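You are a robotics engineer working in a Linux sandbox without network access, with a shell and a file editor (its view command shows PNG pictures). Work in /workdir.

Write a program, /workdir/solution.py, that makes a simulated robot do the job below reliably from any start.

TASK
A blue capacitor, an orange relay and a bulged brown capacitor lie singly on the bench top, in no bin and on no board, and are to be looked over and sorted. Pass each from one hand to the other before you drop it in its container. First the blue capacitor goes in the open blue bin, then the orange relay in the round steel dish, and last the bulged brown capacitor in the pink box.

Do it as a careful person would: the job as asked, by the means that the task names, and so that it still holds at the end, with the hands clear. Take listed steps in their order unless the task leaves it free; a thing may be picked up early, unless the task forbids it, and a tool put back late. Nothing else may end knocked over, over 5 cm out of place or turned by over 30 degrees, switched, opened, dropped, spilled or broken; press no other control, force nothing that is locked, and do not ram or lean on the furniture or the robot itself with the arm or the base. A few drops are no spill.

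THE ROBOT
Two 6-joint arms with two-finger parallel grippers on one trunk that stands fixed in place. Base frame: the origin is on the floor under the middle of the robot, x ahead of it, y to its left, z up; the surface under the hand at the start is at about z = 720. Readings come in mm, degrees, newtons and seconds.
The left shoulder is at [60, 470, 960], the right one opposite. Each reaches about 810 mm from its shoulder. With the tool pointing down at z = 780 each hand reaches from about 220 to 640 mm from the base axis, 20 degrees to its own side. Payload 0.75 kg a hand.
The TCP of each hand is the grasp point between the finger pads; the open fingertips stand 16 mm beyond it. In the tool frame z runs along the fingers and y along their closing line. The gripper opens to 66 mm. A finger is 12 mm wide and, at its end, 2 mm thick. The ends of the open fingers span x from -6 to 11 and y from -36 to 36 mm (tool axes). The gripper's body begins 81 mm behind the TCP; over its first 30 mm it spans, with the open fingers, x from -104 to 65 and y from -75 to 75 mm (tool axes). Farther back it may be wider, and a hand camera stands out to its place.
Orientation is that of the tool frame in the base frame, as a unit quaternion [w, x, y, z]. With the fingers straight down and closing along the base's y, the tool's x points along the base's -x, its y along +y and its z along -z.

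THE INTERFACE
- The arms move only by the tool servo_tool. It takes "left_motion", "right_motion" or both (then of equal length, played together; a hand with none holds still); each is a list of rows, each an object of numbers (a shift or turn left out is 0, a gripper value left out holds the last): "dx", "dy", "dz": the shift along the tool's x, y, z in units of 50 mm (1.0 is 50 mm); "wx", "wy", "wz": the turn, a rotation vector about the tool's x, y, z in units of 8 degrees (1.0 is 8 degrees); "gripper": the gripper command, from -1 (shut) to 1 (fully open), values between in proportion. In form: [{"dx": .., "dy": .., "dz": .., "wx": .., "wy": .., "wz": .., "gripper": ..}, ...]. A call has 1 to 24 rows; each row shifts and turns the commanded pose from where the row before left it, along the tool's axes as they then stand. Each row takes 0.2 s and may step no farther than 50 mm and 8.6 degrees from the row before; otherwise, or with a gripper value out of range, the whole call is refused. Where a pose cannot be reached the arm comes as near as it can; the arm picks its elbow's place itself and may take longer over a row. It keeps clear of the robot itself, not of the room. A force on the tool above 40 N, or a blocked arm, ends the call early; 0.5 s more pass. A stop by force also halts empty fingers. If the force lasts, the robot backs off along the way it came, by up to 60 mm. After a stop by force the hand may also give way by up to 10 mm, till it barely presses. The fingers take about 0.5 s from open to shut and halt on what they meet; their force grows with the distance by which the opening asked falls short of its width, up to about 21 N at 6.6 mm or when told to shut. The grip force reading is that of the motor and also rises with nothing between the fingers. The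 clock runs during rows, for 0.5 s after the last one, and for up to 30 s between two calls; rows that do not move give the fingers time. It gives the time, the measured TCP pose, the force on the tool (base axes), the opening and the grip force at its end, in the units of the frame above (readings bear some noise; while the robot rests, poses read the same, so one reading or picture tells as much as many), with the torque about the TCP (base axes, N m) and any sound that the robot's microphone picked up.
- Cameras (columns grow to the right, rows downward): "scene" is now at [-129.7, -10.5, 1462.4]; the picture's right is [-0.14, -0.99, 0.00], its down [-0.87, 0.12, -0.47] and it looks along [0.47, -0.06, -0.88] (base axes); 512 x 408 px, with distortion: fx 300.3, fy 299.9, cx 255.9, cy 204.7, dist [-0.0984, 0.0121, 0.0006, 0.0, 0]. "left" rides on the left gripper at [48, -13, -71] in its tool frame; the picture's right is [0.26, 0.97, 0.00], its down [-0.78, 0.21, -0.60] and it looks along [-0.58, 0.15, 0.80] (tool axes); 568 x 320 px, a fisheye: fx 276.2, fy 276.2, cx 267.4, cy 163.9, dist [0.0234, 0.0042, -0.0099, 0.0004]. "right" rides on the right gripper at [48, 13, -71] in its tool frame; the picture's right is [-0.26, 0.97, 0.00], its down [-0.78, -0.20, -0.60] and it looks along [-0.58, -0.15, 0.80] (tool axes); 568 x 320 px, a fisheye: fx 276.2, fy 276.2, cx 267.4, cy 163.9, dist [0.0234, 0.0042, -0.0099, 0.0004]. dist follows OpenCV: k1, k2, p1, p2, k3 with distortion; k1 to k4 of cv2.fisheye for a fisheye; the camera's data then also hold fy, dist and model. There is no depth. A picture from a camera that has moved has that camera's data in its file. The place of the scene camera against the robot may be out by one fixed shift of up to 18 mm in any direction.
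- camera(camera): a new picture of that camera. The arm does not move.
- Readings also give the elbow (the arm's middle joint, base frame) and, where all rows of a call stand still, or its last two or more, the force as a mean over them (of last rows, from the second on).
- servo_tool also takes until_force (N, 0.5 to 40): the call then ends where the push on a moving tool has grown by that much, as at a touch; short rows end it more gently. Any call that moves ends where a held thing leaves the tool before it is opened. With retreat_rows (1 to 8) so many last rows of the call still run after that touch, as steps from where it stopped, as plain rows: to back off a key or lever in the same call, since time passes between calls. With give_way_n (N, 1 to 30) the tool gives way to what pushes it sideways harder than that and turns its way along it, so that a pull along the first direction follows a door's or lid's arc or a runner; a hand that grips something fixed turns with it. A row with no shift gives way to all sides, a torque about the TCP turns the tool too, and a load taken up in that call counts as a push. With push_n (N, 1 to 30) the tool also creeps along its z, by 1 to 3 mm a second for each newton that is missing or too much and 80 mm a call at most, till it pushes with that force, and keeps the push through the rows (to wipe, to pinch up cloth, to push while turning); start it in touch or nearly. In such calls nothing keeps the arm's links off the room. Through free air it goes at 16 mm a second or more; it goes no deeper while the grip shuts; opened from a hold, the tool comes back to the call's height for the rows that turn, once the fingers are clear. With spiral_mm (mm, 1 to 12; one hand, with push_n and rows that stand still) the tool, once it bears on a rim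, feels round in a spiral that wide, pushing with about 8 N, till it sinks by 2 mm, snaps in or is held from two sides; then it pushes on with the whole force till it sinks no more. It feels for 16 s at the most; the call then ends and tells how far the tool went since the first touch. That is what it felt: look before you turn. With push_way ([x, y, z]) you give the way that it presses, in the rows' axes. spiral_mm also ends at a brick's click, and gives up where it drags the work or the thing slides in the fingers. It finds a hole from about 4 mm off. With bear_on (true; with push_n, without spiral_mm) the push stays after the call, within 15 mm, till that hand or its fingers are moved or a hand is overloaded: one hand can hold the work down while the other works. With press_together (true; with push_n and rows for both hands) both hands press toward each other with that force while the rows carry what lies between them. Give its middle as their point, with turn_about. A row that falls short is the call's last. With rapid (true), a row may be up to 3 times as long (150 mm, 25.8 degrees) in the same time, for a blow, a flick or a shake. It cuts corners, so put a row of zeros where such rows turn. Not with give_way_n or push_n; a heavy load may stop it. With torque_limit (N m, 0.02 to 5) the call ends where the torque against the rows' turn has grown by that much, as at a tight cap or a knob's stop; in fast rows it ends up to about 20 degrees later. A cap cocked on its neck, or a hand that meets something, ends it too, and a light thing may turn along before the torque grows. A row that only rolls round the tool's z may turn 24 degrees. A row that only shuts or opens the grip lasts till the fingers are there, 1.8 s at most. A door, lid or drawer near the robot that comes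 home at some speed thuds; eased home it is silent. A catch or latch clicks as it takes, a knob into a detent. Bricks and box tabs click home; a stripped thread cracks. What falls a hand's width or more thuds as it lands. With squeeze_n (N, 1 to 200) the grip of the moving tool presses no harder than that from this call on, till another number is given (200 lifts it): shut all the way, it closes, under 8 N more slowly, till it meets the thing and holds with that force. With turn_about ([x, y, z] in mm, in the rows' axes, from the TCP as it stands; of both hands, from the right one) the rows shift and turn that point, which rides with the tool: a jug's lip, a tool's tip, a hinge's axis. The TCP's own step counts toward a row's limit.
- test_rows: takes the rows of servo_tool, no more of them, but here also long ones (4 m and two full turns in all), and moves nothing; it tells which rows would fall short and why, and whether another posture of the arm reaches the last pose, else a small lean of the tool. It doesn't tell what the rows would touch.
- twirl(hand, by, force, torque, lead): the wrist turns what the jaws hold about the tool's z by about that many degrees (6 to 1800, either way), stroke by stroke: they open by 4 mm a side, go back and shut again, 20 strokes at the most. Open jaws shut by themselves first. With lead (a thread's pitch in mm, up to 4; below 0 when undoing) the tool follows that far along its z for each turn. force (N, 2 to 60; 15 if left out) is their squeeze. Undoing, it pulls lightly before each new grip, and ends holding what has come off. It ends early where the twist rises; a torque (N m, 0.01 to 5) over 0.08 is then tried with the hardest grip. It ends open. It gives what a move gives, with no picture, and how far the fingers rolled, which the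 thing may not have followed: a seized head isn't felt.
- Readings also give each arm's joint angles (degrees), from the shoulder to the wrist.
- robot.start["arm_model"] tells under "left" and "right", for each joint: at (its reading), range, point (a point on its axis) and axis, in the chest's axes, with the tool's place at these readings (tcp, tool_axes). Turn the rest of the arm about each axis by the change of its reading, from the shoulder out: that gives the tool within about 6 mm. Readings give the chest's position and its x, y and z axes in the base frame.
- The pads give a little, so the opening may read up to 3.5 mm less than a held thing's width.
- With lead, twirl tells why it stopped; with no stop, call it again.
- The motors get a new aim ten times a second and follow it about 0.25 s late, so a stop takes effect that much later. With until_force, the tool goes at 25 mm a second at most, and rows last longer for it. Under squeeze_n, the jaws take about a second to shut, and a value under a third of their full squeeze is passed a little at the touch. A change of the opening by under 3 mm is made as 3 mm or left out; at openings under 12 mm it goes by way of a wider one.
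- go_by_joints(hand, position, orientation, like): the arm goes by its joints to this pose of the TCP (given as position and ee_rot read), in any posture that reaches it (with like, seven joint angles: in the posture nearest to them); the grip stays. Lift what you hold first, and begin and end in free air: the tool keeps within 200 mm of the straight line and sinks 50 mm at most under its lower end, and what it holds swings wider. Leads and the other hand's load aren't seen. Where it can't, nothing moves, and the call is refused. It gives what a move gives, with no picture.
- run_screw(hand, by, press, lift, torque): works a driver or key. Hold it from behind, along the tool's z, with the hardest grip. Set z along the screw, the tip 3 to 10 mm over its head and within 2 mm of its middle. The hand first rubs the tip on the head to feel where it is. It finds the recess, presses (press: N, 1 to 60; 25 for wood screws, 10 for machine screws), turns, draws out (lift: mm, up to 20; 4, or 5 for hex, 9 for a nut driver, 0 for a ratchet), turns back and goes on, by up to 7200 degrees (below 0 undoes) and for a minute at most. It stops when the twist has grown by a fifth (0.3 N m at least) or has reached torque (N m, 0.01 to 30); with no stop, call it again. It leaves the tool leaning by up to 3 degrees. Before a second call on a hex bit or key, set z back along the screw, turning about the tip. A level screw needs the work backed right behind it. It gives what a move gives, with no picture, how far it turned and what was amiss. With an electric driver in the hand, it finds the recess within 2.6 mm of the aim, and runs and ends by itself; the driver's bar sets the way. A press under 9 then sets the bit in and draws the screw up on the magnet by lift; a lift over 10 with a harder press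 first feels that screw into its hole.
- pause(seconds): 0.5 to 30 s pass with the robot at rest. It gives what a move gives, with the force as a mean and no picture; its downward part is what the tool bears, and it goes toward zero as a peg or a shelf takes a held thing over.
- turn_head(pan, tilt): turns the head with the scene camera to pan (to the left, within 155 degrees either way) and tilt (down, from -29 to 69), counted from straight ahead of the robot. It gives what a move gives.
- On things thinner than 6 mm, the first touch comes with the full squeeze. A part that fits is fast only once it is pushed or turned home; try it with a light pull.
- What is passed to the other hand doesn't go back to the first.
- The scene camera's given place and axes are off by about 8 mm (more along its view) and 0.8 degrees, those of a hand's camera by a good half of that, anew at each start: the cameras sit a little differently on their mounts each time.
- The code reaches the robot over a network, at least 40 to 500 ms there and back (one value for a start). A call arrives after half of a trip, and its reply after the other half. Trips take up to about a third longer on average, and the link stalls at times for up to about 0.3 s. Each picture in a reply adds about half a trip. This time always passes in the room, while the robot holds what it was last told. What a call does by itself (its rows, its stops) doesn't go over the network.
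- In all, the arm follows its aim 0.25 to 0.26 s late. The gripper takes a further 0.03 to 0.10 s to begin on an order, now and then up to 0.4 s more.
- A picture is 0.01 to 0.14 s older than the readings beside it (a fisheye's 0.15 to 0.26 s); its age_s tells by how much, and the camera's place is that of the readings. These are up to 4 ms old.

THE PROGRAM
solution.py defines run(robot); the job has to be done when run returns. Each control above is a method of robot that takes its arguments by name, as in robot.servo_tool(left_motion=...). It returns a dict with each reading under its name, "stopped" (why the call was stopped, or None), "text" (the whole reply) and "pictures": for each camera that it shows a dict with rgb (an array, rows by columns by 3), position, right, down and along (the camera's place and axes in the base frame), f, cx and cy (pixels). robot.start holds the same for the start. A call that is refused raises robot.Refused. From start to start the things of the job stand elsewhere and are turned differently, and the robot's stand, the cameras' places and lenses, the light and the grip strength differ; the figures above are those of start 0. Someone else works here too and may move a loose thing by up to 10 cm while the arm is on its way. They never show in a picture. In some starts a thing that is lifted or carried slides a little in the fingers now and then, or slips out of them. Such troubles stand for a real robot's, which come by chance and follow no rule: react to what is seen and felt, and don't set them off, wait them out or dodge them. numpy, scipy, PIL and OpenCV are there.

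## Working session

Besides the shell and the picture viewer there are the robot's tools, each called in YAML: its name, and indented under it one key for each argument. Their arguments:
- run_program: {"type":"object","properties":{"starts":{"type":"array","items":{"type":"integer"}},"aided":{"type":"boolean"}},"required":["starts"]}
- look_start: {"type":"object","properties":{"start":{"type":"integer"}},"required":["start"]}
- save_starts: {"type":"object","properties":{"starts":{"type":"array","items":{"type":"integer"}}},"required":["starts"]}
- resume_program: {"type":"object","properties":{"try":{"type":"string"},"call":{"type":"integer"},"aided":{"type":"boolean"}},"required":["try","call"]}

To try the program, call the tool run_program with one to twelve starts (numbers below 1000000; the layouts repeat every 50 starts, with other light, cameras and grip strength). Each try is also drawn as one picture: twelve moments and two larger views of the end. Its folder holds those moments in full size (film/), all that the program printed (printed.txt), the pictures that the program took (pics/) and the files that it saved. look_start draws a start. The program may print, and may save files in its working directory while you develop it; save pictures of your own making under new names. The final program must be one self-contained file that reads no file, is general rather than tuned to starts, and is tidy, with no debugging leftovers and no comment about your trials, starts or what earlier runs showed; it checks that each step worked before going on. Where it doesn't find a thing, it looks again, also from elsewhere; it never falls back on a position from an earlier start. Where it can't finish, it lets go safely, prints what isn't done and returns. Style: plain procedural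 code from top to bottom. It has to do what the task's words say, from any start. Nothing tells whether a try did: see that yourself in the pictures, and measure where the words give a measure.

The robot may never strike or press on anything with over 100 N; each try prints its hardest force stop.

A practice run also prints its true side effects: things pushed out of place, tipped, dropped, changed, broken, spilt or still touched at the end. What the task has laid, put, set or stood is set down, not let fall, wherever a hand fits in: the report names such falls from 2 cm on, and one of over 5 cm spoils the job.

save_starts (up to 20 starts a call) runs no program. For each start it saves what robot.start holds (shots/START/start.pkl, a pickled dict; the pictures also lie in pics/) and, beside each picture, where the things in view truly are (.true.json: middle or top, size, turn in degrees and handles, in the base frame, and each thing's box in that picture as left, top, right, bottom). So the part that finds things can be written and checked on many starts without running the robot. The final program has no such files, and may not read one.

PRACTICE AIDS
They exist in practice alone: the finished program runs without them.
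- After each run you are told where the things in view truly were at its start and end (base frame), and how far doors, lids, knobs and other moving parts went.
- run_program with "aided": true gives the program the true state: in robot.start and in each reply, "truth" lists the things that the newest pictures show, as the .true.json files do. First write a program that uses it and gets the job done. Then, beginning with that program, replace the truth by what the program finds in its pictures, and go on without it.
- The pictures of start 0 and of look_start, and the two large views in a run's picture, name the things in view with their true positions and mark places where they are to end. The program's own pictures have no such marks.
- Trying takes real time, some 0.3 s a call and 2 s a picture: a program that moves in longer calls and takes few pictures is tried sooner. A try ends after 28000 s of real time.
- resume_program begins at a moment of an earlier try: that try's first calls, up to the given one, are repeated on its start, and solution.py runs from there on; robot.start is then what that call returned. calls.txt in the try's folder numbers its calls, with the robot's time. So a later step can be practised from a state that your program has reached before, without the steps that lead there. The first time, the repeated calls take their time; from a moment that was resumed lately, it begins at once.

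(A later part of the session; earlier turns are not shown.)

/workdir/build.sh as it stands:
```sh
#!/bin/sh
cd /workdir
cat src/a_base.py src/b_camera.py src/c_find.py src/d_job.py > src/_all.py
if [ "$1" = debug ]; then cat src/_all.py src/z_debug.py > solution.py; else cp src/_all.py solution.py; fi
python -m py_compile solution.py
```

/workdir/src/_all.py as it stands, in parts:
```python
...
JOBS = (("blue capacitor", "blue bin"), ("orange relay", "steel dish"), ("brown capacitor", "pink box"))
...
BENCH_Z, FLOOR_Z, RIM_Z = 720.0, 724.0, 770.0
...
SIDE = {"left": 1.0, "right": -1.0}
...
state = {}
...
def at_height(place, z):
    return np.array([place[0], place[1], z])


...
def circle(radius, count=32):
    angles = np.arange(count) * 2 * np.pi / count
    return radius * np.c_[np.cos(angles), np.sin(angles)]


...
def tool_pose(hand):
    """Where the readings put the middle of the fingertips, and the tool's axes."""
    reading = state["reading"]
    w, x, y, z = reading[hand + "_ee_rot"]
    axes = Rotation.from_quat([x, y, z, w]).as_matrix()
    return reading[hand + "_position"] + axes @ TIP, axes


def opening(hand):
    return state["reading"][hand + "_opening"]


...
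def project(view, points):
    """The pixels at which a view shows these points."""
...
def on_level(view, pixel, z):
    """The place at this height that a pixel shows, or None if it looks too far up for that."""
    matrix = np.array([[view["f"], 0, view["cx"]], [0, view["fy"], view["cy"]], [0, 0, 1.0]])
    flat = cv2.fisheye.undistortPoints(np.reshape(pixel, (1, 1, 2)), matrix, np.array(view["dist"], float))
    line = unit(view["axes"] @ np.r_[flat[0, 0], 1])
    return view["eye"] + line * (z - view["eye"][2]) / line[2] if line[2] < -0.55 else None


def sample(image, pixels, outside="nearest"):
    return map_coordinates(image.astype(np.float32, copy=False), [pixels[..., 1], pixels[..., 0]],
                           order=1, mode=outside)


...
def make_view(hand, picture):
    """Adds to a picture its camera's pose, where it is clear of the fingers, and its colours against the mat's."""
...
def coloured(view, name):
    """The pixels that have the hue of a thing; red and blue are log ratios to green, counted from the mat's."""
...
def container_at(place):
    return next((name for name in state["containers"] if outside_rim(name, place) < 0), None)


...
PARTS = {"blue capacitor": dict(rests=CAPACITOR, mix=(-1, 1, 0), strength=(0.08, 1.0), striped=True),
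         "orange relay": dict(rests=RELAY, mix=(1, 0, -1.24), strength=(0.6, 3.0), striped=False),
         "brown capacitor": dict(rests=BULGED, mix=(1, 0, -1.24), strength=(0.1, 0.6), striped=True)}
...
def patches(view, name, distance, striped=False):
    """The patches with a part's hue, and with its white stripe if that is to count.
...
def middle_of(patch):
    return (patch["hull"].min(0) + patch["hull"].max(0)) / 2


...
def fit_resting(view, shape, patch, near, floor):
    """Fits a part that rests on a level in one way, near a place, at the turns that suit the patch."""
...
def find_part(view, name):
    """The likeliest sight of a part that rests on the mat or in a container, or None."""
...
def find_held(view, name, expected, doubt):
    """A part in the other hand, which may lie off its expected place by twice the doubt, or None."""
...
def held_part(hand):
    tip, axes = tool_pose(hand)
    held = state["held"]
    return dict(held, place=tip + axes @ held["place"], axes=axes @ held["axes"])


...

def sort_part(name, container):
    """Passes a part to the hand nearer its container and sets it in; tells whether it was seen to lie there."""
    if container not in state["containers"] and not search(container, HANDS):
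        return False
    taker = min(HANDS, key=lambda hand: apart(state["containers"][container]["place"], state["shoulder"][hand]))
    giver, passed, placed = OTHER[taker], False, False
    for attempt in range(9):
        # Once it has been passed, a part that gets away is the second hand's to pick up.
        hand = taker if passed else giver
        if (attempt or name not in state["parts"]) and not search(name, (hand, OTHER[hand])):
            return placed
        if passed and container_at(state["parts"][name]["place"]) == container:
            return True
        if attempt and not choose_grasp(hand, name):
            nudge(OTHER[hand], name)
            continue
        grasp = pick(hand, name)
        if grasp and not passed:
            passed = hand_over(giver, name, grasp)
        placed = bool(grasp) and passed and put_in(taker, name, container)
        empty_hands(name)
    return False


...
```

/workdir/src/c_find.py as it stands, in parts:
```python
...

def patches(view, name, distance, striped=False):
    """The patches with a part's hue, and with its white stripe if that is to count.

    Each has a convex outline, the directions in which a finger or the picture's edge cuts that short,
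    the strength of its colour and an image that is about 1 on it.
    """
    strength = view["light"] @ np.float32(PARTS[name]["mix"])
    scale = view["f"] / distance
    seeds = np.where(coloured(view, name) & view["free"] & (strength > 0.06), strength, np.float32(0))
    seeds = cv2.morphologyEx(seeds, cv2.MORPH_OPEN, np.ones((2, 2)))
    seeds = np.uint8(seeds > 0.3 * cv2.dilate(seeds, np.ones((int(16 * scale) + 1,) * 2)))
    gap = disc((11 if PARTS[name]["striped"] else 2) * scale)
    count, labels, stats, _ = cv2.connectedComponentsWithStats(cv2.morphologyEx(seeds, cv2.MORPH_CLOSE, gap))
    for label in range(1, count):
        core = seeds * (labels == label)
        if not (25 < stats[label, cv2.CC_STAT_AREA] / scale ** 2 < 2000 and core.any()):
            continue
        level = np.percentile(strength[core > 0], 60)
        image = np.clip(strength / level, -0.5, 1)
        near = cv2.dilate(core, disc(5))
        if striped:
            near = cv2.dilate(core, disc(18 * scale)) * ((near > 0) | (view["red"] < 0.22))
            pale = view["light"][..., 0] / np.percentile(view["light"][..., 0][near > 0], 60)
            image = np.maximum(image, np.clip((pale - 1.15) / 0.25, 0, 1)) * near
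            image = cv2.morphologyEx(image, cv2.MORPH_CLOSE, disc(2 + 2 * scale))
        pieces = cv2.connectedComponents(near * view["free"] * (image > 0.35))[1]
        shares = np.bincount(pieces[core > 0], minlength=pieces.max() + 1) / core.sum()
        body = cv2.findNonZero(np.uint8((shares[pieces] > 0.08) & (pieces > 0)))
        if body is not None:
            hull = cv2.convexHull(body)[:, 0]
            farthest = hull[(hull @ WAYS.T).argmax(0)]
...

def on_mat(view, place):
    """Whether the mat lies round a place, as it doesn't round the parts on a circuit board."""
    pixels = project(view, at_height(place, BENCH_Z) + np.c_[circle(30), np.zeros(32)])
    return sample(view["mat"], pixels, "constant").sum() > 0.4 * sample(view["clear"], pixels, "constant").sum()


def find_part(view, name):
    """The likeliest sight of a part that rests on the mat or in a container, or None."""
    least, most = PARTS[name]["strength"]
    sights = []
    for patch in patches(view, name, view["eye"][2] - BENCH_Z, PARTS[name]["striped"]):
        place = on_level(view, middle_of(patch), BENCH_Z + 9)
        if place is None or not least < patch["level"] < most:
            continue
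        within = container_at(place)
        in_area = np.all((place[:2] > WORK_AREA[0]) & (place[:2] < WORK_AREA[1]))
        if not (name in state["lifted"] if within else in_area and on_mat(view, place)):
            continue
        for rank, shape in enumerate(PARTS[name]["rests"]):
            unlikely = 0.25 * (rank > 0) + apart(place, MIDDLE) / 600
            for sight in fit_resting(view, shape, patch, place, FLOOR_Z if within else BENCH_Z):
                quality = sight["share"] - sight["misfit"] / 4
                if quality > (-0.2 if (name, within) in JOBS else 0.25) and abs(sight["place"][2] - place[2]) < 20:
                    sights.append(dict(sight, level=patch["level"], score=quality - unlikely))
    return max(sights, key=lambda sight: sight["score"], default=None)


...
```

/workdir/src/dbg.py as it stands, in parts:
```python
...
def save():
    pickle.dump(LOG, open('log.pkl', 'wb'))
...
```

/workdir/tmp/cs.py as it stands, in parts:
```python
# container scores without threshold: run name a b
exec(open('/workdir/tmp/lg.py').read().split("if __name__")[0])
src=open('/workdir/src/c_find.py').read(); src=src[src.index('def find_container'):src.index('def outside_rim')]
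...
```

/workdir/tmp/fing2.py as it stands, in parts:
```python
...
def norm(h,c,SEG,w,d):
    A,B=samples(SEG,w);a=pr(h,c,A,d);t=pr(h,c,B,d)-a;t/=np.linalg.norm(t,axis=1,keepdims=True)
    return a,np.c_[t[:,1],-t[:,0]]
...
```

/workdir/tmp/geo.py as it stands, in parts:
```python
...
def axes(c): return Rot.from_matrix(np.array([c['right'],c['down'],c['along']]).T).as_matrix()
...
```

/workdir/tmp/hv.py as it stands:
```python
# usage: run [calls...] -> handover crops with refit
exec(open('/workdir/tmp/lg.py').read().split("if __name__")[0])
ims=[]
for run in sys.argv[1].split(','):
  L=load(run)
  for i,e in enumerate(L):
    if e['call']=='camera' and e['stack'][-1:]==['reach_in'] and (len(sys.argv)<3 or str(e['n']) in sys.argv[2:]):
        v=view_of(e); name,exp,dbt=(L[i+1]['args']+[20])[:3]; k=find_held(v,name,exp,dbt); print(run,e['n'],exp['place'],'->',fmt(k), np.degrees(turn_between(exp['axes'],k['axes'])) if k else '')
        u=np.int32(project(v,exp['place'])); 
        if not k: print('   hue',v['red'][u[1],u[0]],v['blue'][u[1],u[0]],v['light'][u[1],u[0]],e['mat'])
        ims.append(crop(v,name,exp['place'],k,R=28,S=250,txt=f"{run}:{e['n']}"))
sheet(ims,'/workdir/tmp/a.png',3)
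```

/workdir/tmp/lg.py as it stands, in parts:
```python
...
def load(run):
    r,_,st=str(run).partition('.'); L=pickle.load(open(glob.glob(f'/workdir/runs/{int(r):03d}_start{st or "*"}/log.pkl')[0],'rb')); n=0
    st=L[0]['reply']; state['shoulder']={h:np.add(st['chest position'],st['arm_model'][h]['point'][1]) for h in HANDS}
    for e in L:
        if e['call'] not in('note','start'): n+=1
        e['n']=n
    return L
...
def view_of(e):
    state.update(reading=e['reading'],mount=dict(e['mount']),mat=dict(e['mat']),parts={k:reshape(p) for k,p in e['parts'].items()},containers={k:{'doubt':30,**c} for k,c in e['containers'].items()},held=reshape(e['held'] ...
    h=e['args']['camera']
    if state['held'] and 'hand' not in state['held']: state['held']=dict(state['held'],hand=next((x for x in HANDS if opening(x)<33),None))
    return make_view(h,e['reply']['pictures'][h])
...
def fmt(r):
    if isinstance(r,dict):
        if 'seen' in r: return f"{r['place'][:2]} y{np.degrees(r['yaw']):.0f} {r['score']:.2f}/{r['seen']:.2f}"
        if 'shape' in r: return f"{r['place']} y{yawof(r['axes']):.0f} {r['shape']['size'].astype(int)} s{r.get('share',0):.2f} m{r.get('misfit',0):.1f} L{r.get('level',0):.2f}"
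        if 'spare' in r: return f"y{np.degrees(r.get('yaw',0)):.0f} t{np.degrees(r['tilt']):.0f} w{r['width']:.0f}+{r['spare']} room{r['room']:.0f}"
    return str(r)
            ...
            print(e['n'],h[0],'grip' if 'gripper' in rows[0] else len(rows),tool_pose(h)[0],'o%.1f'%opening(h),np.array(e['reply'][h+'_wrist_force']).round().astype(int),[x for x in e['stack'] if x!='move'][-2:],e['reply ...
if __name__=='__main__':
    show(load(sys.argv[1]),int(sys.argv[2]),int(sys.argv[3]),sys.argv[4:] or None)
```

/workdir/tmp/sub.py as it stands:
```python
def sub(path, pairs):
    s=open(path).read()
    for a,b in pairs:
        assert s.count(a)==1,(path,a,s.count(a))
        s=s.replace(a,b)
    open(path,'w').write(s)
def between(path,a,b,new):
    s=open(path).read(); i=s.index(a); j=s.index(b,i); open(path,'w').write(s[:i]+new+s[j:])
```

View /workdir/tmp/b.png

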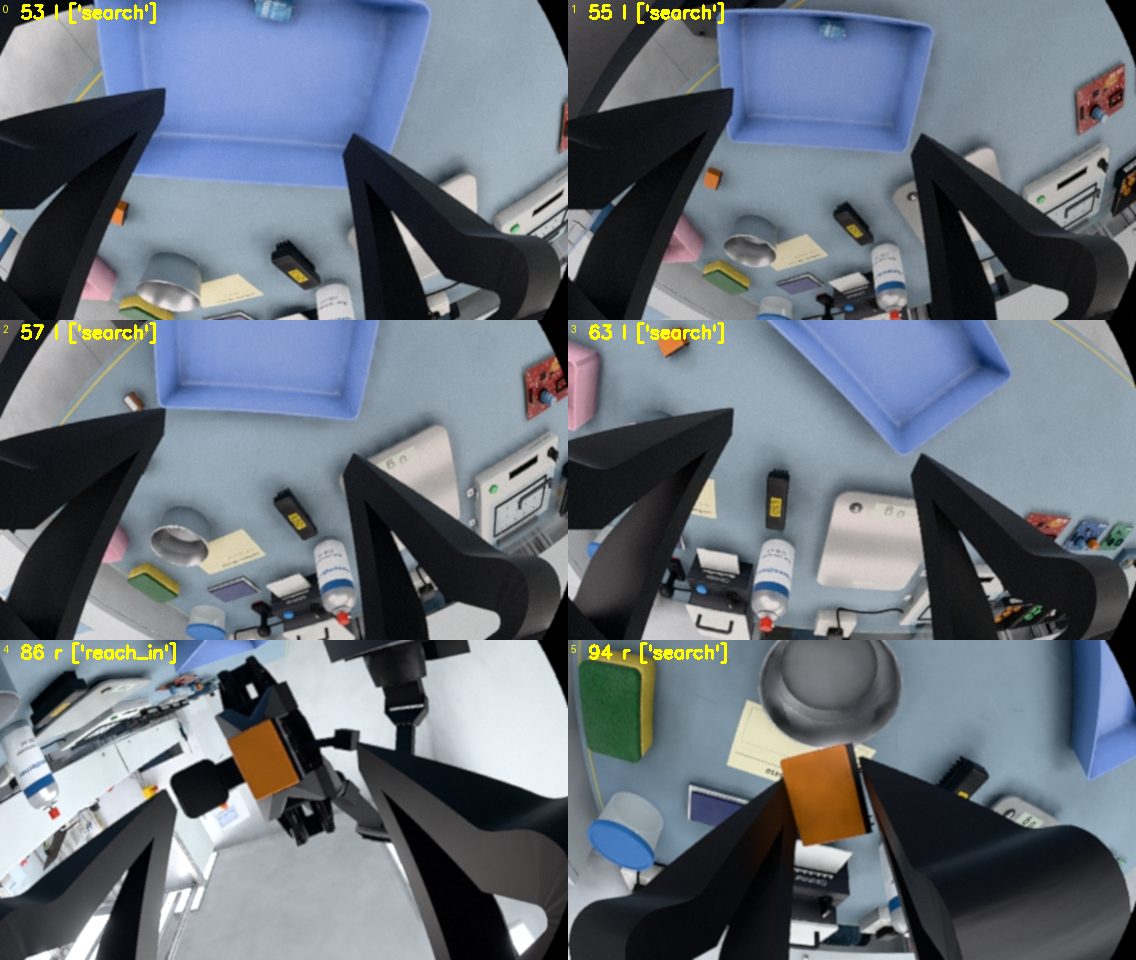

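```bash
cd /workdir; cat > tmp/ver.py <<'EOF'
# usage: RUN,RUN name -> patches in the looks after a placing
exec(open('/workdir/tmp/lg.py').read().split("if __name__")[0])
ims=[]
for run in sys.argv[1].split(','):
  L=load(run); cur=None
  for i,e in enumerate(L):
    if e['call']=='note' and e['name']=='put_in' and e['result']: cur=e['args'][1]; k=0
    if e['call']=='note' and e['name']=='sort_part': cur=None
    if e['call']=='camera' and cur and cur.startswith(sys.argv[2]) and k<int(sys.argv[3]):
        k+=1; name=cur; v=view_of(e); state['lifted']=set(PARTS)
        out=[]
        for patch in patches(v,name,v['eye'][2]-BENCH_Z,PARTS[name]['striped']):
            place=on_level(v,middle_of(patch),BENCH_Z+9)
            if place is None or (name,container_at(place)) not in JOBS: continue
            q=[(round(s['share'],2),round(s['misfit'],1)) for sh in PARTS[name]['rests'] for s in fit_resting(v,sh,patch,place,FLOOR_Z)]
            area=cv2.contourArea(np.float32(patch['hull']))*(np.linalg.norm(place-v['eye'])/v['f'])**2
            out.append(f"{place[:2]} L{patch['level']:.2f} A{area:.0f} cut{patch['cut'].mean():.1f} {max(q,key=lambda a:a[0]-a[1]/4)}")
        print(run,e['n'],name[:6],fmt(find_part(v,name))[:22],'|',' ; '.join(out))
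EOF
ls runs | tr '\n' ' '; python tmp/ver.py 15.7,15.2,15.5,14.2,14.5,14.6,13.3,13.13,13.0 blue 7
```

```text
003_start0 004_start3 005_start3 006_start3 007_start3 008_start3 009_start3 010_start3 011_start13 011_start3 012_start13 013_start0 013_start13 013_start3 014_start1 014_start2 014_start4 014_start5 014_start6 014_start7 015_start2 015_start5 015_start7 15.7 53 blue c None | [296.6 255.6] L0.20 A953 cut0.5 (np.float64(0.45), np.float64(6.6))
15.7 55 blue c None | [291.1 261.2] L0.18 A1445 cut0.0 (np.float64(0.81), np.float64(8.1))
15.7 57 blue c None | 
15.7 59 blue c None | [299.6 263.9] L0.17 A1157 cut0.0 (np.float64(0.69), np.float64(6.6))
15.7 61 blue c None | [275.5 266.8] L0.17 A1687 cut0.0 (np.float64(0.59), np.float64(9.8))
15.7 63 blue c [317.  329.1 738. ] y1 | [316.5 334.9] L0.15 A564 cut0.0 (np.float64(0.69), np.float64(1.0))
15.2 57 blue c None | [359.7 258.3] L0.23 A1433 cut0.0 (np.float64(0.95), np.float64(8.1))
15.2 59 blue c None | [362.1 263.8] L0.20 A1360 cut0.0 (np.float64(0.92), np.float64(7.7))
15.2 61 blue c None | [363.5 266. ] L0.22 A1328 cut0.2 (np.float64(0.98), np.float64(7.3))
15.2 63 blue c None | [360.4 261.7] L0.20 A1398 cut0.0 (np.float64(0.88), np.float64(8.3))
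15.2 65 blue c None | [380.  256.2] L0.20 A928 cut0.6 (np.float64(0.61), np.float64(7.1))
15.2 67 blue c None | [366.2 268.2] L0.22 A1535 cut0.0 (np.float64(0.89), np.float64(8.6))
15.2 69 blue c None | [305.6 191.9] L0.12 A3745 cut0.3 (np.float64(0.33), np.float64(26.8))
15.5 51 blue c None | [307.6 226.8] L0.23 A1225 cut0.0 (np.float64(0.86), np.float64(7.2))
15.5 53 blue c None | [308.  225.4] L0.21 A1204 cut0.0 (np.float64(0.94), np.float64(6.9))
15.5 55 blue c [318.6 221.3 738. ] y- | [322.7 221.5] L0.20 A206 cut0.5 (np.float64(0.53), np.float64(1.1))
14.2 56 blue c None | [358.9 253.1] L0.23 A1399 cut0.0 (np.float64(0.95), np.float64(7.9))
14.2 58 blue c None | [362.2 257.4] L0.21 A1365 cut0.0 (np.float64(0.97), np.float64(7.7))
14.2 60 blue c [290.3 201.5 733. ] y1 | [288.2 203.2] L0.10 A662 cut0.0 (np.float64(0.72), np.float64(2.1)) ; [379.6 252.3] L0.20 A1086 cut0.5 (np.float64(0.69), np.float64(7.7))
14.5 55 blue c None | [333.7 193.9] L0.21 A1051 cut0.0 (np.float64(1.0), np.float64(5.4))
14.5 57 blue c None | [335.2 192. ] L0.20 A1091 cut0.0 (np.float64(0.9), np.float64(5.6))
14.5 59 blue c [329.9 193.9 733. ] y4 | [304.1 129.2] L0.08 A3869 cut0.0 (np.float64(0.39), np.float64(43.4)) ; [246.1 275.1] L0.17 A797 cut0.0 (np.float64(0.45), np.float64(3.1)) ; [329.4 195. ] L0.20 A686 cut0.0 (np.float64(0.86), np.float64(2.5))
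14.6 56 blue c None | [350.5 200.3] L0.24 A1164 cut0.0 (np.float64(0.92), np.float64(6.3))
14.6 58 blue c None | [349.  199.1] L0.22 A1201 cut0.0 (np.float64(0.92), np.float64(6.6))
14.6 60 blue c [297.4 159.9 733. ] y1 | [276.3 171.5] L0.08 A770 cut0.0 (np.float64(0.34), np.float64(3.4)) ; [298.5 160.3] L0.10 A539 cut0.0 (np.float64(0.78), np.float64(1.2)) ; [355.4 117.2] L0.08 A1381 cut0.0 (np.float64(0.31), np.float64(12.8)) ; [346.5 209.1] L0.24 A1075 cut0.0 (np.float64(0.67), np.float64(6.8)) ; [313.1 302.9] L0.17 A660 cut0.0 (np.float64(0.58), np.float64(1.7))
13.3 64 blue c None | 
13.3 66 blue c None | 
13.3 68 blue c None | [301.6 224.4] L0.17 A1066 cut0.0 (np.float64(0.73), np.float64(7.3))
13.3 70 blue c None | [302.7 214.8] L0.20 A904 cut0.4 (np.float64(0.56), np.float64(5.8))
13.3 72 blue c None | [301.9  85.4] L0.09 A3144 cut0.0 (np.float64(0.25), np.float64(31.1)) ; [301.5 225.6] L0.17 A1441 cut0.0 (np.float64(0.83), np.float64(8.6))
13.3 74 blue c [312.4 288.4 733. ] y9 | [313.8 290.2] L0.15 A778 cut0.0 (np.float64(0.56), np.float64(2.6))
13.13 65 blue c None | [313.7 118.2] L0.25 A1149 cut0.0 (np.float64(0.91), np.float64(6.0))
13.13 67 blue c None | [307.6 115.9] L0.23 A1277 cut0.0 (np.float64(0.95), np.float64(6.9))
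13.13 69 blue c [304.4 118.1 733. ] y3 | [303.2 119.9] L0.20 A801 cut0.0 (np.float64(0.75), np.float64(3.6))
13.13 71 blue c None | [310.9 108.5] L0.21 A1437 cut0.0 (np.float64(0.97), np.float64(8.1))
13.13 73 blue c None | [294.8  53.5] L0.10 A4776 cut0.0 (np.float64(0.23), np.float64(47.3)) ; [306.7 125.1] L0.21 A1021 cut0.0 (np.float64(0.61), np.float64(6.4))
13.0 51 blue c None | [327.9 163.1] L0.26 A1487 cut0.0 (np.float64(0.98), np.float64(8.2))
13.0 53 blue c None | [331.1 165.7] L0.24 A1422 cut0.0 (np.float64(1.0), np.float64(7.9))
13.0 55 blue c [281.7 265.8 733. ] y8 | [283.9 268.8] L0.17 A687 cut0.0 (np.float64(0.66), np.float64(1.9)) ; [335.6 165.7] L0.23 A1442 cut0.0 (np.float64(0.89), np.float64(8.2))
```

```bash
cd /workdir; cat tmp/crop.py; cat > tmp/ver2.py <<'EOF'
exec(open('/workdir/tmp/lg.py').read().split("if __name__")[0])
rows=[]
for spec,(x,y) in (('15.7:55',(291,261)),('15.2:57',(359.7,258)),('15.5:51',(307.6,226.8)),('13.0:51',(328,163)),('13.13:65',(313.7,118)),('14.6:56',(350.5,200))):
    run,n=spec.split(':'); L=load(run); e=next(e for e in L if e['call']=='camera' and e['n']==int(n)); v=view_of(e)
    u=np.int32(project(v,np.array([x,y,733.]))); R=45
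    def c(im):
        im=cv2.copyMakeBorder(im,R,R,R,R,0); return cv2.resize(im[u[1]:u[1]+2*R,u[0]:u[0]+2*R],(180,180),interpolation=cv2.INTER_NEAREST)
    g=lambda a,lo,hi: cv2.applyColorMap(np.uint8(np.clip((a-lo)/(hi-lo),0,1)*255),cv2.COLORMAP_JET)[...,::-1].copy()
    li=v['light']
    rows.append(np.hstack([c(v['rgb']),c(g(v['red'],-.6,.2)),c(g(v['blue']+.75*v['red'],-.3,.3)),c(g(li@np.float32([-1,1,0]),-.1,.3)),c(g(li@np.float32([-.75,1.75,-1]),-.3,.3)),c(g(coloured(v,'blue capacitor')*1.+coloured(v,'blue bin')*.5,0,1.5))]))
from PIL import Image; Image.fromarray(np.vstack(rows)).save('/workdir/tmp/a.png')
EOF
python tmp/ver2.py
```

```text
import numpy as np,cv2
def crop(v,name,P,sight=None,R=30,S=150,txt=''):
    u=project(v,np.array(P,float)); d=np.linalg.norm(P-v['eye']); r=R*v['f']/d; k=S/(2*r)
    M=np.array([[k,0,S/2-k*u[0]],[0,k,S/2-k*u[1]]])
    im=cv2.warpAffine(v['rgb'],M,(S,S),flags=cv2.INTER_CUBIC); im2=im.copy()
    m=cv2.warpAffine(np.uint8(coloured(v,name)),M,(S,S),flags=cv2.INTER_NEAREST)
    cv2.drawContours(im2,cv2.findContours(m,cv2.RETR_LIST,cv2.CHAIN_APPROX_NONE)[0],-1,(255,0,255),1)
    for p in patches(v,name,d if P[2]>800 else v["eye"][2]-720, P[2]<=800 and 'cap' in name):
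        cv2.polylines(im2,[np.int32(p['hull']@M[:,:2].T+M[:,2])],True,(255,255,0),1)
        if np.linalg.norm(p['hull'].mean(0)-u)<r: txt+=' L%.2f'%p['level']
    if sight:
        pts,_=outline(v,sight)
        for q in project(v,sight['place']+pts@sight['axes'].T)@M[:,:2].T+M[:,2]: cv2.circle(im2,tuple(np.int32(q)),1,(255,0,0),-1)
        txt+=' m%.1f s%.1f'%(sight['misfit'],sight['share'])
    o=np.hstack([im,im2]); cv2.putText(o,txt,(2,11),0,.4,(255,255,255),1); return o
def sheet(ims,out,cols=5):
    from PIL import Image
    while len(ims)%cols: ims.append(np.zeros_like(ims[0]))
    Image.fromarray(np.vstack([np.hstack(ims[i:i+cols]) for i in range(0,len(ims),cols)])).save(out)
```

View /workdir/tmp/a.png

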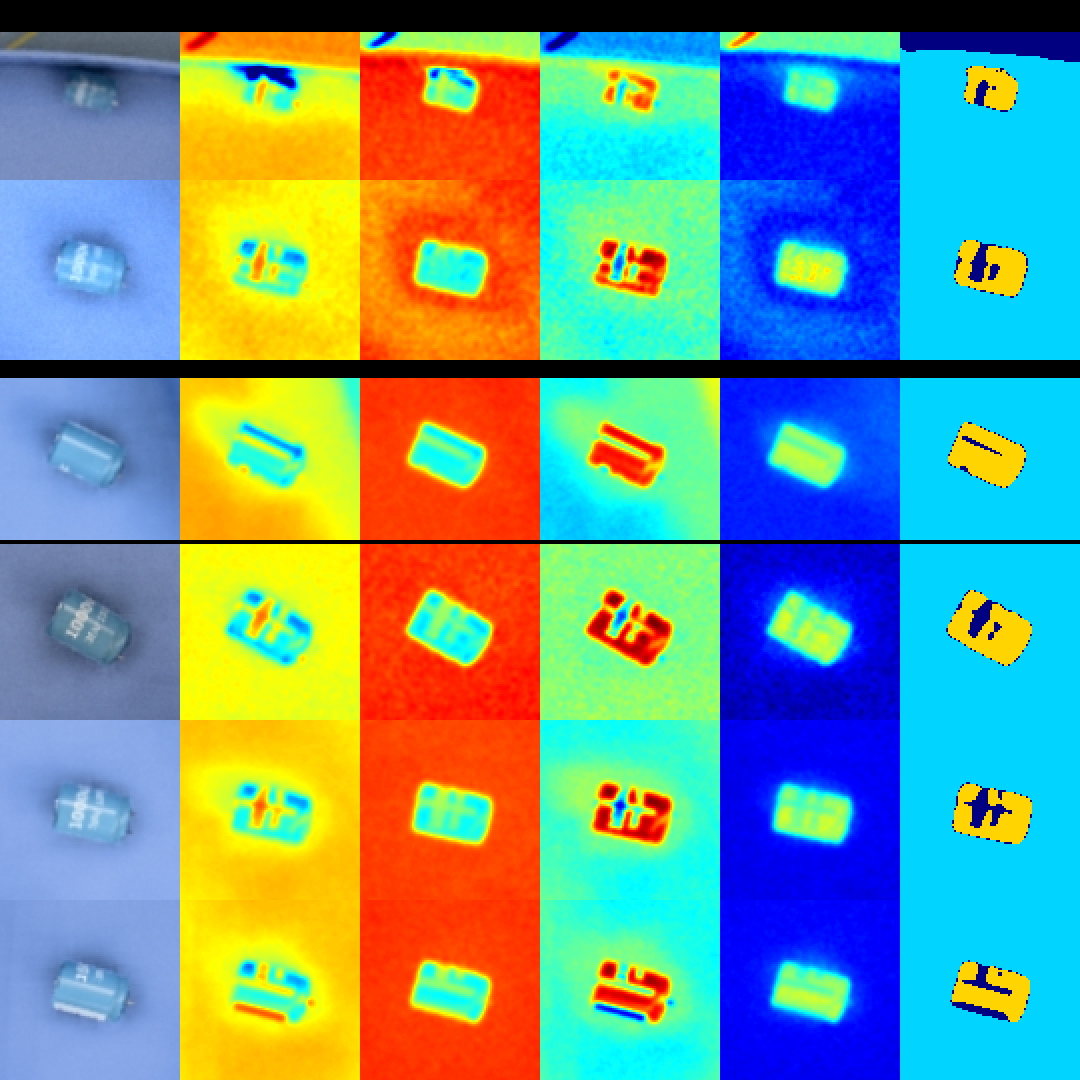

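```bash
cd /workdir; cat > tmp/e.py <<'EOF'
exec(open('/workdir/tmp/sub.py').read())
sub('src/c_find.py',[("""((near > 0) | (view["red"] < 0.22))
""","""((near > 0) | (view["red"] < 0.22)) * ~coloured(view, "blue bin")
""")])
EOF
python tmp/e.py; ./build.sh debug; python - <<'EOF'
import re
s=open('/workdir/tmp/ver.py').read()
s=s.replace("""            out.append(f"{place""","""            px=project(v,at_height(place,FLOOR_Z)+np.c_[circle(30),np.zeros(32)]); ring=sample(coloured(v,container_at(place))&v['clear'],px,'constant').sum()/(1e-3+sample(v['clear'],px,'constant').sum())
            out.append(f"R{ring:.2f} {place""").replace("round(s['share'],2),round(s['misfit'],1)","float(round(s['share'],2)),float(round(s['misfit'],1))")
open('/workdir/tmp/ver.py','w').write(s)
EOF
R=15.7,15.2,15.5,14.2,14.5,14.6,13.3,13.13,13.0; python tmp/ver.py $R blue 4; python tmp/ver.py $R or 3; python tmp/ver.py $R br 3
```

```text
15.7 53 blue c [289.8 258.9 733. ] y4 | R1.00 [292.8 257.1] L0.20 A403 cut0.4 (0.52, 0.8)
15.7 55 blue c [289.9 260.1 733. ] y4 | R0.72 [290.1 260.5] L0.18 A595 cut0.0 (0.7, 1.3)
15.7 57 blue c None | 
15.7 59 blue c [295.5 264.5 733. ] y4 | R0.67 [298.5 263.2] L0.17 A388 cut0.0 (0.64, 2.1)
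15.2 57 blue c [358.  258.2 733. ] y5 | R1.00 [359.6 258. ] L0.23 A509 cut0.0 (1.0, 0.5)
15.2 59 blue c [359.4 263.3 733. ] y5 | R1.00 [360.5 263.2] L0.20 A488 cut0.0 (0.98, 0.7)
15.2 61 blue c [360.8 265.4 733. ] y5 | R0.81 [361.3 266.3] L0.22 A529 cut0.0 (0.98, 0.6)
15.2 63 blue c [356.9 262.2 733. ] y5 | R1.00 [358.8 261.7] L0.20 A477 cut0.0 (1.0, 0.7)
15.5 51 blue c [307.4 224.5 733. ] y3 | R1.00 [308.2 224.7] L0.23 A513 cut0.0 (0.98, 0.5)
15.5 53 blue c [306.6 224.2 733. ] y3 | R1.00 [307.1 224. ] L0.21 A499 cut0.0 (1.0, 0.7)
15.5 55 blue c None | 
14.2 56 blue c [357.3 252.5 733. ] y5 | R1.00 [358.5 252. ] L0.23 A508 cut0.0 (1.0, 0.5)
14.2 58 blue c [359.2 256.5 733. ] y5 | R1.00 [360.1 256.6] L0.21 A498 cut0.0 (1.0, 0.7)
14.2 60 blue c [373.3 254.7 733. ] y5 | R0.41 [283.7 201.4] L0.10 A391 cut0.0 (0.47, 2.3) ; R1.00 [376.5 254.7] L0.20 A380 cut0.4 (0.84, 1.3)
14.5 55 blue c [334.9 194.  733. ] y4 | R1.00 [336.5 193.6] L0.21 A492 cut0.0 (0.97, 0.6)
14.5 57 blue c [334.6 193.1 733. ] y4 | R1.00 [335.8 192.9] L0.20 A489 cut0.0 (1.0, 0.8)
14.5 59 blue c [328.7 193.6 738. ] y- | R0.47 [304.2 126.3] L0.08 A2375 cut0.0 (0.36, 42.2) ; R0.62 [246.1 275.1] L0.17 A127 cut0.0 (0.16, 6.5) ; R1.00 [333.1 197. ] L0.20 A404 cut0.0 (0.91, 1.0)
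14.6 56 blue c [350.5 199.6 733. ] y4 | R1.00 [351.  198.8] L0.24 A498 cut0.0 (0.92, 0.6)
14.6 58 blue c [348.4 199.2 733. ] y4 | R1.00 [349.2 198.5] L0.22 A484 cut0.0 (0.98, 0.8)
14.6 60 blue c [341.3 200.6 738. ] y1 | R0.41 [274.7 170.9] L0.08 A553 cut0.0 (0.48, 3.0) ; R0.44 [296.4 159.1] L0.10 A326 cut0.0 (0.44, 3.0) ; R0.43 [353.7 116.2] L0.08 A878 cut0.0 (0.38, 12.2) ; R1.00 [345.9 203.5] L0.24 A406 cut0.0 (0.86, 1.0) ; R0.65 [314. 305.] L0.17 A94 cut0.0 (0.0, 6.4)
13.3 64 blue c None | 
13.3 66 blue c None | 
13.3 68 blue c [299.8 217.9 738. ] y- | R0.72 [302.1 220.6] L0.17 A444 cut0.0 (0.89, 1.1)
13.3 70 blue c [303.1 221.8 733. ] y4 | R1.00 [302.9 218.7] L0.20 A489 cut0.3 (0.64, 1.2)
13.13 65 blue c [314.  117.6 733. ] y3 | R1.00 [314.6 117.5] L0.25 A517 cut0.0 (0.91, 0.5)
13.13 67 blue c [307.3 115.5 733. ] y3 | R1.00 [307.7 115.2] L0.23 A514 cut0.0 (1.0, 0.5)
13.13 69 blue c [304.4 117.9 733. ] y3 | R1.00 [307.1 119.2] L0.20 A433 cut0.0 (0.7, 1.4)
13.13 71 blue c [309.9 110.8 733. ] y3 | R1.00 [309.7 108.8] L0.21 A486 cut0.0 (1.0, 0.6)
13.0 51 blue c [326.  162.9 733. ] y2 | R1.00 [326.7 162.6] L0.26 A517 cut0.0 (1.0, 0.4)
13.0 53 blue c [329.  165.6 733. ] y2 | R1.00 [329.2 165.7] L0.24 A512 cut0.0 (0.97, 0.6)
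13.0 55 blue c [331.6 162.9 733. ] y2 | R0.61 [283.7 267.3] L0.17 A83 cut0.0 (0.31, 7.9) ; R1.00 [334.2 163.4] L0.23 A473 cut0.0 (0.88, 0.8)
15.7 104 orange [499.5 -24.2 738.5] y- | R0.56 [512.6 -19.6] L0.40 A5990 cut0.0 (0.45, 29.8) ; R0.72 [503.4 -21.9] L1.09 A688 cut0.0 (0.86, 1.0)
15.2 144 orange None | 
15.2 146 orange None | R0.40 [475.9  13.8] L0.54 A2575 cut0.0 (0.02, 13.6)
15.2 148 orange None | R0.35 [477.9  12.5] L0.59 A2719 cut0.2 (0.01, 14.6) ; R0.43 [519.6 -23.5] L0.23 A497 cut0.0 (0.39, 4.4)
15.5 108 orange [475.5 -43.3 731.5] y- | R0.85 [482.2 -44.7] L0.35 A6755 cut0.0 (0.44, 31.8) ; R0.84 [477.9 -42.3] L1.10 A682 cut0.0 (0.75, 1.6)
14.2 108 orange None | R0.39 [494.5  -2.1] L0.42 A3596 cut0.0 (0.4, 21.3)
14.2 110 orange None | R0.16 [486.1   9.8] L0.40 A2705 cut0.0 (0.11, 13.9) ; R0.57 [518.5 -15.6] L0.24 A887 cut0.0 (0.46, 4.3)
14.2 112 orange [475.4 -14.1 731.5] y1 | R0.16 [482.  -17.9] L0.77 A340 cut0.6 (0.81, 2.6) ; R0.45 [512.8 -40.4] L0.14 A179 cut0.0 (0.52, 8.3)
14.5 98 orange [474.5 -48.5 738.5] y- | R0.93 [479.1 -46.9] L1.06 A654 cut0.0 (0.87, 1.1) ; R0.37 [490.2 -31.7] L0.37 A3406 cut0.0 (0.05, 23.4)
14.6 98 orange [485.9 -70.3 731.5] y- | R0.60 [497.5 -58.1] L0.32 A3760 cut0.0 (0.14, 24.6) ; R0.93 [489.9 -68. ] L1.19 A633 cut0.0 (0.64, 1.5)
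13.3 115 orange [468.8 -68.8 731.5] y- | R0.50 [ 483.4 -109.5] L0.28 A650 cut0.4 (0.36, 5.6) ; R0.93 [477.2 -64.9] L0.29 A5544 cut0.2 (0.23, 29.5) ; R1.00 [470.5 -67.9] L1.02 A672 cut0.0 (1.0, 0.5)
13.13 136 orange [448.8 -85.7 731.5] y- | R1.00 [451.  -85.5] L1.17 A691 cut0.0 (0.6, 1.3)
13.0 98 orange [499.6 -27.9 731.5] y5 | R0.42 [502.1 -27. ] L1.15 A697 cut0.0 (0.83, 1.0)
13.0 100 orange None | 
13.0 102 orange None | 
15.7 144 brown  [ 414.4 -174.4  733. ] | R1.00 [ 415.6 -174.3] L0.40 A545 cut0.0 (0.85, 0.7)
15.2 211 brown  [ 450.1 -237.9  733. ] | R1.00 [ 451.2 -237.7] L0.34 A522 cut0.0 (0.7, 1.1)
15.5 149 brown  [ 360.1 -235.   733. ] | R0.83 [ 361.7 -232.8] L0.40 A476 cut0.0 (0.56, 1.9)
14.2 196 brown  [ 467.9 -229.4  733. ] | R1.00 [ 468.6 -226.7] L0.39 A490 cut0.0 (0.81, 1.6)
14.5 191 brown  [ 398.2 -196.3  733. ] | R1.00 [ 399.4 -193.9] L0.41 A562 cut0.0 (0.56, 1.6)
14.6 140 brown  [ 402.9 -212.6  733. ] | R1.00 [ 404.4 -212.9] L0.42 A574 cut0.0 (0.56, 1.6)
13.3 161 brown  [ 422.1 -199.3  733. ] | R1.00 [ 422.1 -198.4] L0.38 A558 cut0.0 (0.66, 1.3)
13.13 188 brown  [ 360.8 -258.6  733. ] | R1.00 [ 361.  -257.6] L0.37 A565 cut0.0 (0.63, 1.4)
13.13 192 brown  None | 
13.13 194 brown  None | 
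13.0 191 brown  [ 391.9 -283.7  733. ] | R1.00 [ 394.3 -283.9] L0.43 A589 cut0.0 (0.65, 1.3)
13.0 193 brown  [ 395.6 -287.   733. ] | R1.00 [ 398.3 -288. ] L0.39 A639 cut0.0 (0.68, 2.1)
```

```bash
cd /workdir; cat > tmp/ver3.py <<'EOF'
exec(open('/workdir/tmp/lg.py').read().split("if __name__")[0])
rows=[]
for spec,(x,y) in (('15.2:144',(492,3)),('15.2:146',(492,3)),('14.2:108',(494,-2)),('14.2:110',(490,5)),('15.7:104',(503,-22)),('13.0:98',(502,-27))):
    run,n=spec.split(':'); L=load(run); e=next(e for e in L if e['call']=='camera' and e['n']==int(n)); v=view_of(e)
    u=np.int32(project(v,np.array([x,y,733.]))); R=70
    def c(im):
        im=cv2.copyMakeBorder(im,R,R,R,R,0); return cv2.resize(im[u[1]:u[1]+2*R,u[0]:u[0]+2*R],(180,180),interpolation=cv2.INTER_NEAREST)
    g=lambda a,lo,hi: cv2.applyColorMap(np.uint8(np.clip((a-lo)/(hi-lo),0,1)*255),cv2.COLORMAP_JET)[...,::-1].copy()
    li=v['light']
    rows.append(np.hstack([c(v['rgb']),c(g(v['red'],0,1.2)),c(g(-v['blue'],0,2)),c(g(li@np.float32([1,0,-1.24]),0,1.5)),c(g(coloured(v,'orange relay')*1.+coloured(v,'steel dish')*.5,0,1.5))]))
from PIL import Image; Image.fromarray(np.vstack(rows)).save('/workdir/tmp/a.png')
EOF
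python tmp/ver3.py
```

```text
(no output)
```

View /workdir/tmp/a.png

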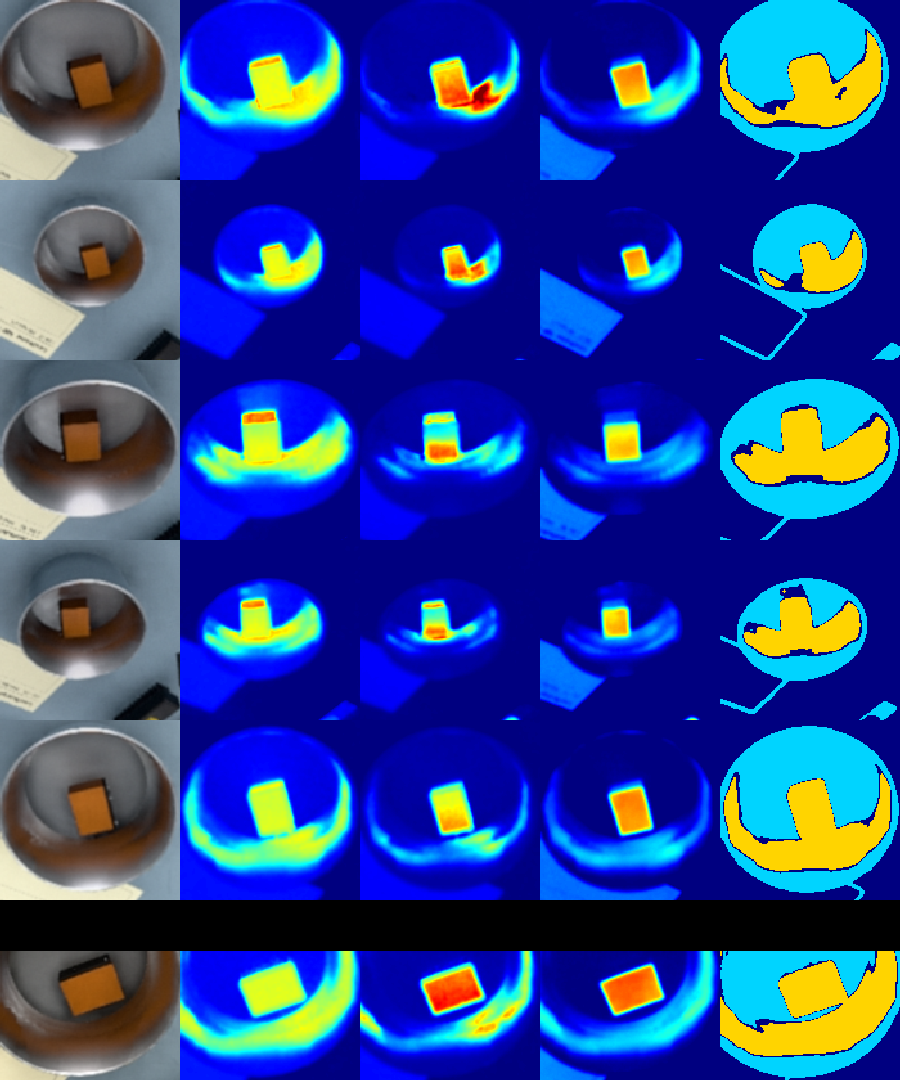

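```bash
cd /workdir; cat > tmp/e.py <<'EOF'
exec(open('/workdir/tmp/sub.py').read())
sub('src/c_find.py',[("def patches(view, name, distance, striped=False):","def patches(view, name, distance, striped=False, faintest=0.3):"),
("seeds > 0.3 * cv2.dilate","seeds > faintest * cv2.dilate"),
('''def on_mat(view, place):
    """Whether the mat lies round a place, as it doesn't round the parts on a circuit board."""
    pixels = project(view, at_height(place, BENCH_Z) + np.c_[circle(30), np.zeros(32)])
    return sample(view["mat"], pixels, "constant").sum() > 0.4 * sample(view["clear"], pixels, "constant").sum()
''','''def lies_on(view, place, container):
    """Whether the mat, or that container, shows round a place, as it doesn't round the parts on a circuit board."""
    ground = view["mat"] if container is None else view["clear"] & coloured(view, container)
    least = {None: 0.4, "steel dish": 0.1}.get(container, 0.55)
    pixels = project(view, at_height(place, BENCH_Z) + np.c_[circle(30), np.zeros(32)])
    return sample(ground, pixels, "constant").sum() > least * sample(view["clear"], pixels, "constant").sum()
'''),
('''    sights = []
    for patch in patches(view, name, view["eye"][2] - BENCH_Z, PARTS[name]["striped"]):
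''','''    distance = view["eye"][2] - BENCH_Z
    found = list(patches(view, name, distance, PARTS[name]["striped"]))
    if name == "orange relay" and name in state["lifted"]:
        found += patches(view, name, distance, faintest=0.7)    # apart from its mirror image in the dish
    sights = []
    for patch in found:
'''),
('''        if not (name in state["lifted"] if within else in_area and on_mat(view, place)):
''','''        if not ((name in state["lifted"] if within else in_area) and lies_on(view, place, within)):
''')])
EOF
python tmp/e.py; ./build.sh debug; R=15.7,15.2,15.5,14.2,14.5,14.6,13.3,13.13,13.0; python tmp/ver.py $R or 3 | cut -d'|' -f1; python tmp/ver.py $R bl 7 | cut -d'|' -f1 | awk '{printf "%s:%s %s %s; ",$1,$2,$5,$6}'
```

```text
15.7 104 orange [499.5 -24.2 738.5] y- 
15.2 144 orange [485.3  -1.7 738.5] y- 
15.2 146 orange [485.2   3.1 731.5] y1 
15.2 148 orange [486.7   2.2 731.5] y1 
15.5 108 orange [475.5 -43.3 731.5] y- 
14.2 108 orange None 
14.2 110 orange [488.2 -12.8 738.5] y1 
14.2 112 orange [480.  -11.6 731.5] y1 
14.5 98 orange [474.5 -48.5 738.5] y- 
14.6 98 orange [485.9 -70.3 731.5] y- 
13.3 115 orange [468.8 -68.8 731.5] y- 
13.13 136 orange [448.8 -85.7 731.5] y- 
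13.0 98 orange [499.6 -27.9 731.5] y5 
13.0 100 orange None 
13.0 102 orange [523.8 -11.9 731.5] y5 
15.7:53 [289.8 258.9; 15.7:55 [289.9 260.1; 15.7:57 None ; 15.7:59 [295.5 264.5; 15.7:61 [275.5 263.2; 15.7:63 None ; 15.2:57 [358. 258.2; 15.2:59 [359.4 263.3; 15.2:61 [360.8 265.4; 15.2:63 [356.9 262.2; 15.2:65 [374.6 259.8; 15.2:67 [365.2 265.; 15.2:69 None ; 15.5:51 [307.4 224.5; 15.5:53 [306.6 224.2; 15.5:55 None ; 14.2:56 [357.3 252.5; 14.2:58 [359.2 256.5; 14.2:60 [373.3 254.7; 14.5:55 [334.9 194.; 14.5:57 [334.6 193.1; 14.5:59 [328.7 193.6; 14.6:56 [350.5 199.6; 14.6:58 [348.4 199.2; 14.6:60 [341.3 200.6; 13.3:64 None ; 13.3:66 None ; 13.3:68 [299.8 217.9; 13.3:70 [303.1 221.8; 13.3:72 [296.8 216.6; 13.3:74 None ; 13.13:65 [314. 117.6; 13.13:67 [307.3 115.5; 13.13:69 [304.4 117.9; 13.13:71 [309.9 110.8; 13.13:73 [303.1 116.7; 13.0:51 [326. 162.9; 13.0:53 [329. 165.6; 13.0:55 [331.6 162.9; 
```

```bash
cd /workdir; cat > tmp/own.py <<'EOF'
exec(open('/workdir/tmp/lg.py').read().split("if __name__")[0])
for run in sys.argv[1].split(','):
  L=load(run); seq=[]; want=None
  for i,e in enumerate(L):
    if e['call']=='note' and e['name']=='find_held' and e['result']: seq.append(e['result']['place'][1]); name=e['args'][0]
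    if e['call']=='note' and e['name']=='hand_over': want=e['result']; 
    if e['call']=='camera' and want and e['held']:
        v=view_of(e); h=e['args']['camera']; held=state['held']; state['held']=None; v=make_view(h,e['reply']['pictures'][h]); state['held']=held
        k=find_held(v,name,held_part(h),10); tip,axes=tool_pose(h)
        print(run,e['n'],name[:6],h,'o%.0f'%opening(h),np.diff(seq)*-SIDE[h],'est',held['place'],'own',k and axes.T@(k['place']-tip),k and 'm%.1f s%.1f'%(k['misfit'],k['share']))
        want=None; seq=[]
EOF
python tmp/own.py 15.7,15.2,15.5,14.2,14.5,14.6,14.7,13.3,13.13,13.0
```

```text
15.7 42 blue c left o27 [-0.6  0.1] est [ -0.3  -0.  -12. ] own None None
15.7 94 orange right o23 [4.4 2.5] est [ -0.9   0.  -11.1] own [-3.9 -3.  -0.8] m0.7 s0.6
15.7 134 brown  right o16 [4.2 1.1] est [ -1.3   0.  -11.5] own None None
15.2 47 blue c left o27 [-6.3 -1.3] est [ -0.1  -0.  -10.9] own None None
15.2 133 orange right o23 [1.2 0.1] est [-1.7 -0.  -9.7] own [  2.6   1.1 -12.7] m0.5 s0.9
15.2 200 brown  right o27 [-8.2  4.1] est [ -1.1   0.  -10.6] own None None
15.5 42 blue c left o27 [0.9 1.5] est [  0.6  -0.  -11. ] own None None
15.5 99 orange right o23 [7.4 9.7] est [ -0.4   0.  -11.8] own [ 2.5  0.4 -9. ] m0.8 s0.7
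15.5 140 brown  right o27 [-12.9  -2.8] est [ -0.1   0.  -11.1] own None None
14.2 44 blue c left o27 [ 1.8 -2.4] est [-0.1 -0.  -7.3] own None None
14.2 95 orange right o23 [1.4 0.2] est [-0.3  0.  -8.4] own [  3.8   1.  -11.2] m0.5 s0.9
14.2 185 brown  right o27 [ 1.1 -1.9] est [-0.3  0.  -8.1] own [  5.1   3.4 -13.2] m1.2 s0.6
14.5 42 blue c left o27 [ 3.7 -0.2] est [-1.2  0.  -8.3] own None None
14.5 88 orange right o23 [5.5 6.1] est [-0.2  0.  -8.8] own [-2.3  1.5 -6.1] m0.9 s0.7
14.5 180 brown  right o27 [-6.6 -2. ] est [-0.8  0.  -7.5] own [ 0.6  2.  -9.6] m0.3 s0.6
14.6 45 blue c left o27 [ 1.  -1.5] est [-1.7  0.  -7.7] own None None
14.6 88 orange right o28 [5.6 3. ] est [ 0.4  0.  -7.6] own None None
14.6 131 brown  right o27 [4.3 4.6] est [-0.   0.  -8.4] own [-2.2  2.  -8.4] m0.3 s0.5
14.7 42 blue c left o27 [-1.7  0.8] est [-0.8  0.  -8.5] own None None
14.7 85 orange right o23 [4.3 1.7] est [-0.7  0.  -9.1] own [-3.  -1.3 -4. ] m0.8 s0.8
13.3 48 blue c left o27 [ 0.9 -2.2] est [-0.1 -0.  -8.1] own None None
13.3 104 orange right o28 [3.7 4.6] est [-0.3  0.  -7.5] own [ 0.2  1.7 -4. ] m0.3 s0.9
13.3 151 brown  right o27 [ 3.8 -3.8] est [-4.2  0.  -6.5] own [-1.8  2.1 -6. ] m0.3 s0.8
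13.13 51 blue c left o27 [-1. -0.] est [ 0.  -0.  -6.9] own None None
13.13 124 orange right o23 [12.2  1.3] est [-0.  -0.  -9.6] own [  2.5  -1.3 -11. ] m0.5 s0.8
13.13 170 brown  right o28 [11.5  0.7] est [ 2.3  0.  -7.6] own [  5.1   2.4 -11.4] m0.4 s0.6
13.0 40 blue c left o28 [ 1.4 -1. ] est [ 0.8 -0.  -7.8] own None None
13.0 88 orange right o29 [ 9.3 12.2] est [ 0.1  0.  -9.1] own [ -0.5   1.1 -10.3] m0.5 s1.0
13.0 152 brown  right o16 [7.3 5. ] est [-0.3  0.  -8.7] own [-1.4  0.3 -4.2] m0.8 s0.6
```

```bash
cd /workdir; python tmp/hv.py 15.7,15.5 82 84 86 122 124 126 87 89 91 | cut -c1-150; sed -i 's/sheet(ims,.\/workdir\/tmp\/a.png.,3)/sheet(ims,"\/workdir\/tmp\/a.png",3)/' tmp/hv.py
```

```text
15.7 82 [335.4 -17.8 871. ] -> [336.2 -35.4 868.4] y178 [24 29 15] s1.00 m0.6 L0.00 [-18.1   2.  -12.8]
15.7 84 [336.2 -35.4 868.4] -> [336.1 -31.  869.4] y175 [24 29 15] s1.00 m0.6 L0.00 [-0.8 -2.4 -0.8]
15.7 86 [336.1 -31.  869.4] -> [335.7 -28.6 870.3] y174 [24 29 15] s0.91 m0.9 L0.00 [-3.2 -1.1  0.2]
15.7 122 [333.4   3.4 873.2] -> [331.7  -3.8 871.4] y-130 [28 18 18] s0.97 m0.9 L0.00 [  2.4   2.  -11.6]
15.7 124 [331.7  -3.8 871.4] -> [331.    0.4 872.1] y-132 [28 18 18] s1.00 m0.6 L0.00 [ 0.6 -0.5 -0.2]
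15.7 126 [331.    0.4 872.1] -> [330.3   1.5 872.5] y-133 [28 18 18] s0.97 m0.7 L0.00 [ 0.1 -0.1 -0.4]
15.5 86 [333.2 -19.3 872.5] -> [314.7 -31.7 863.1] y-0 [24 29 15] s0.98 m0.7 L0.00 [13.9  0.5  1.2]
```

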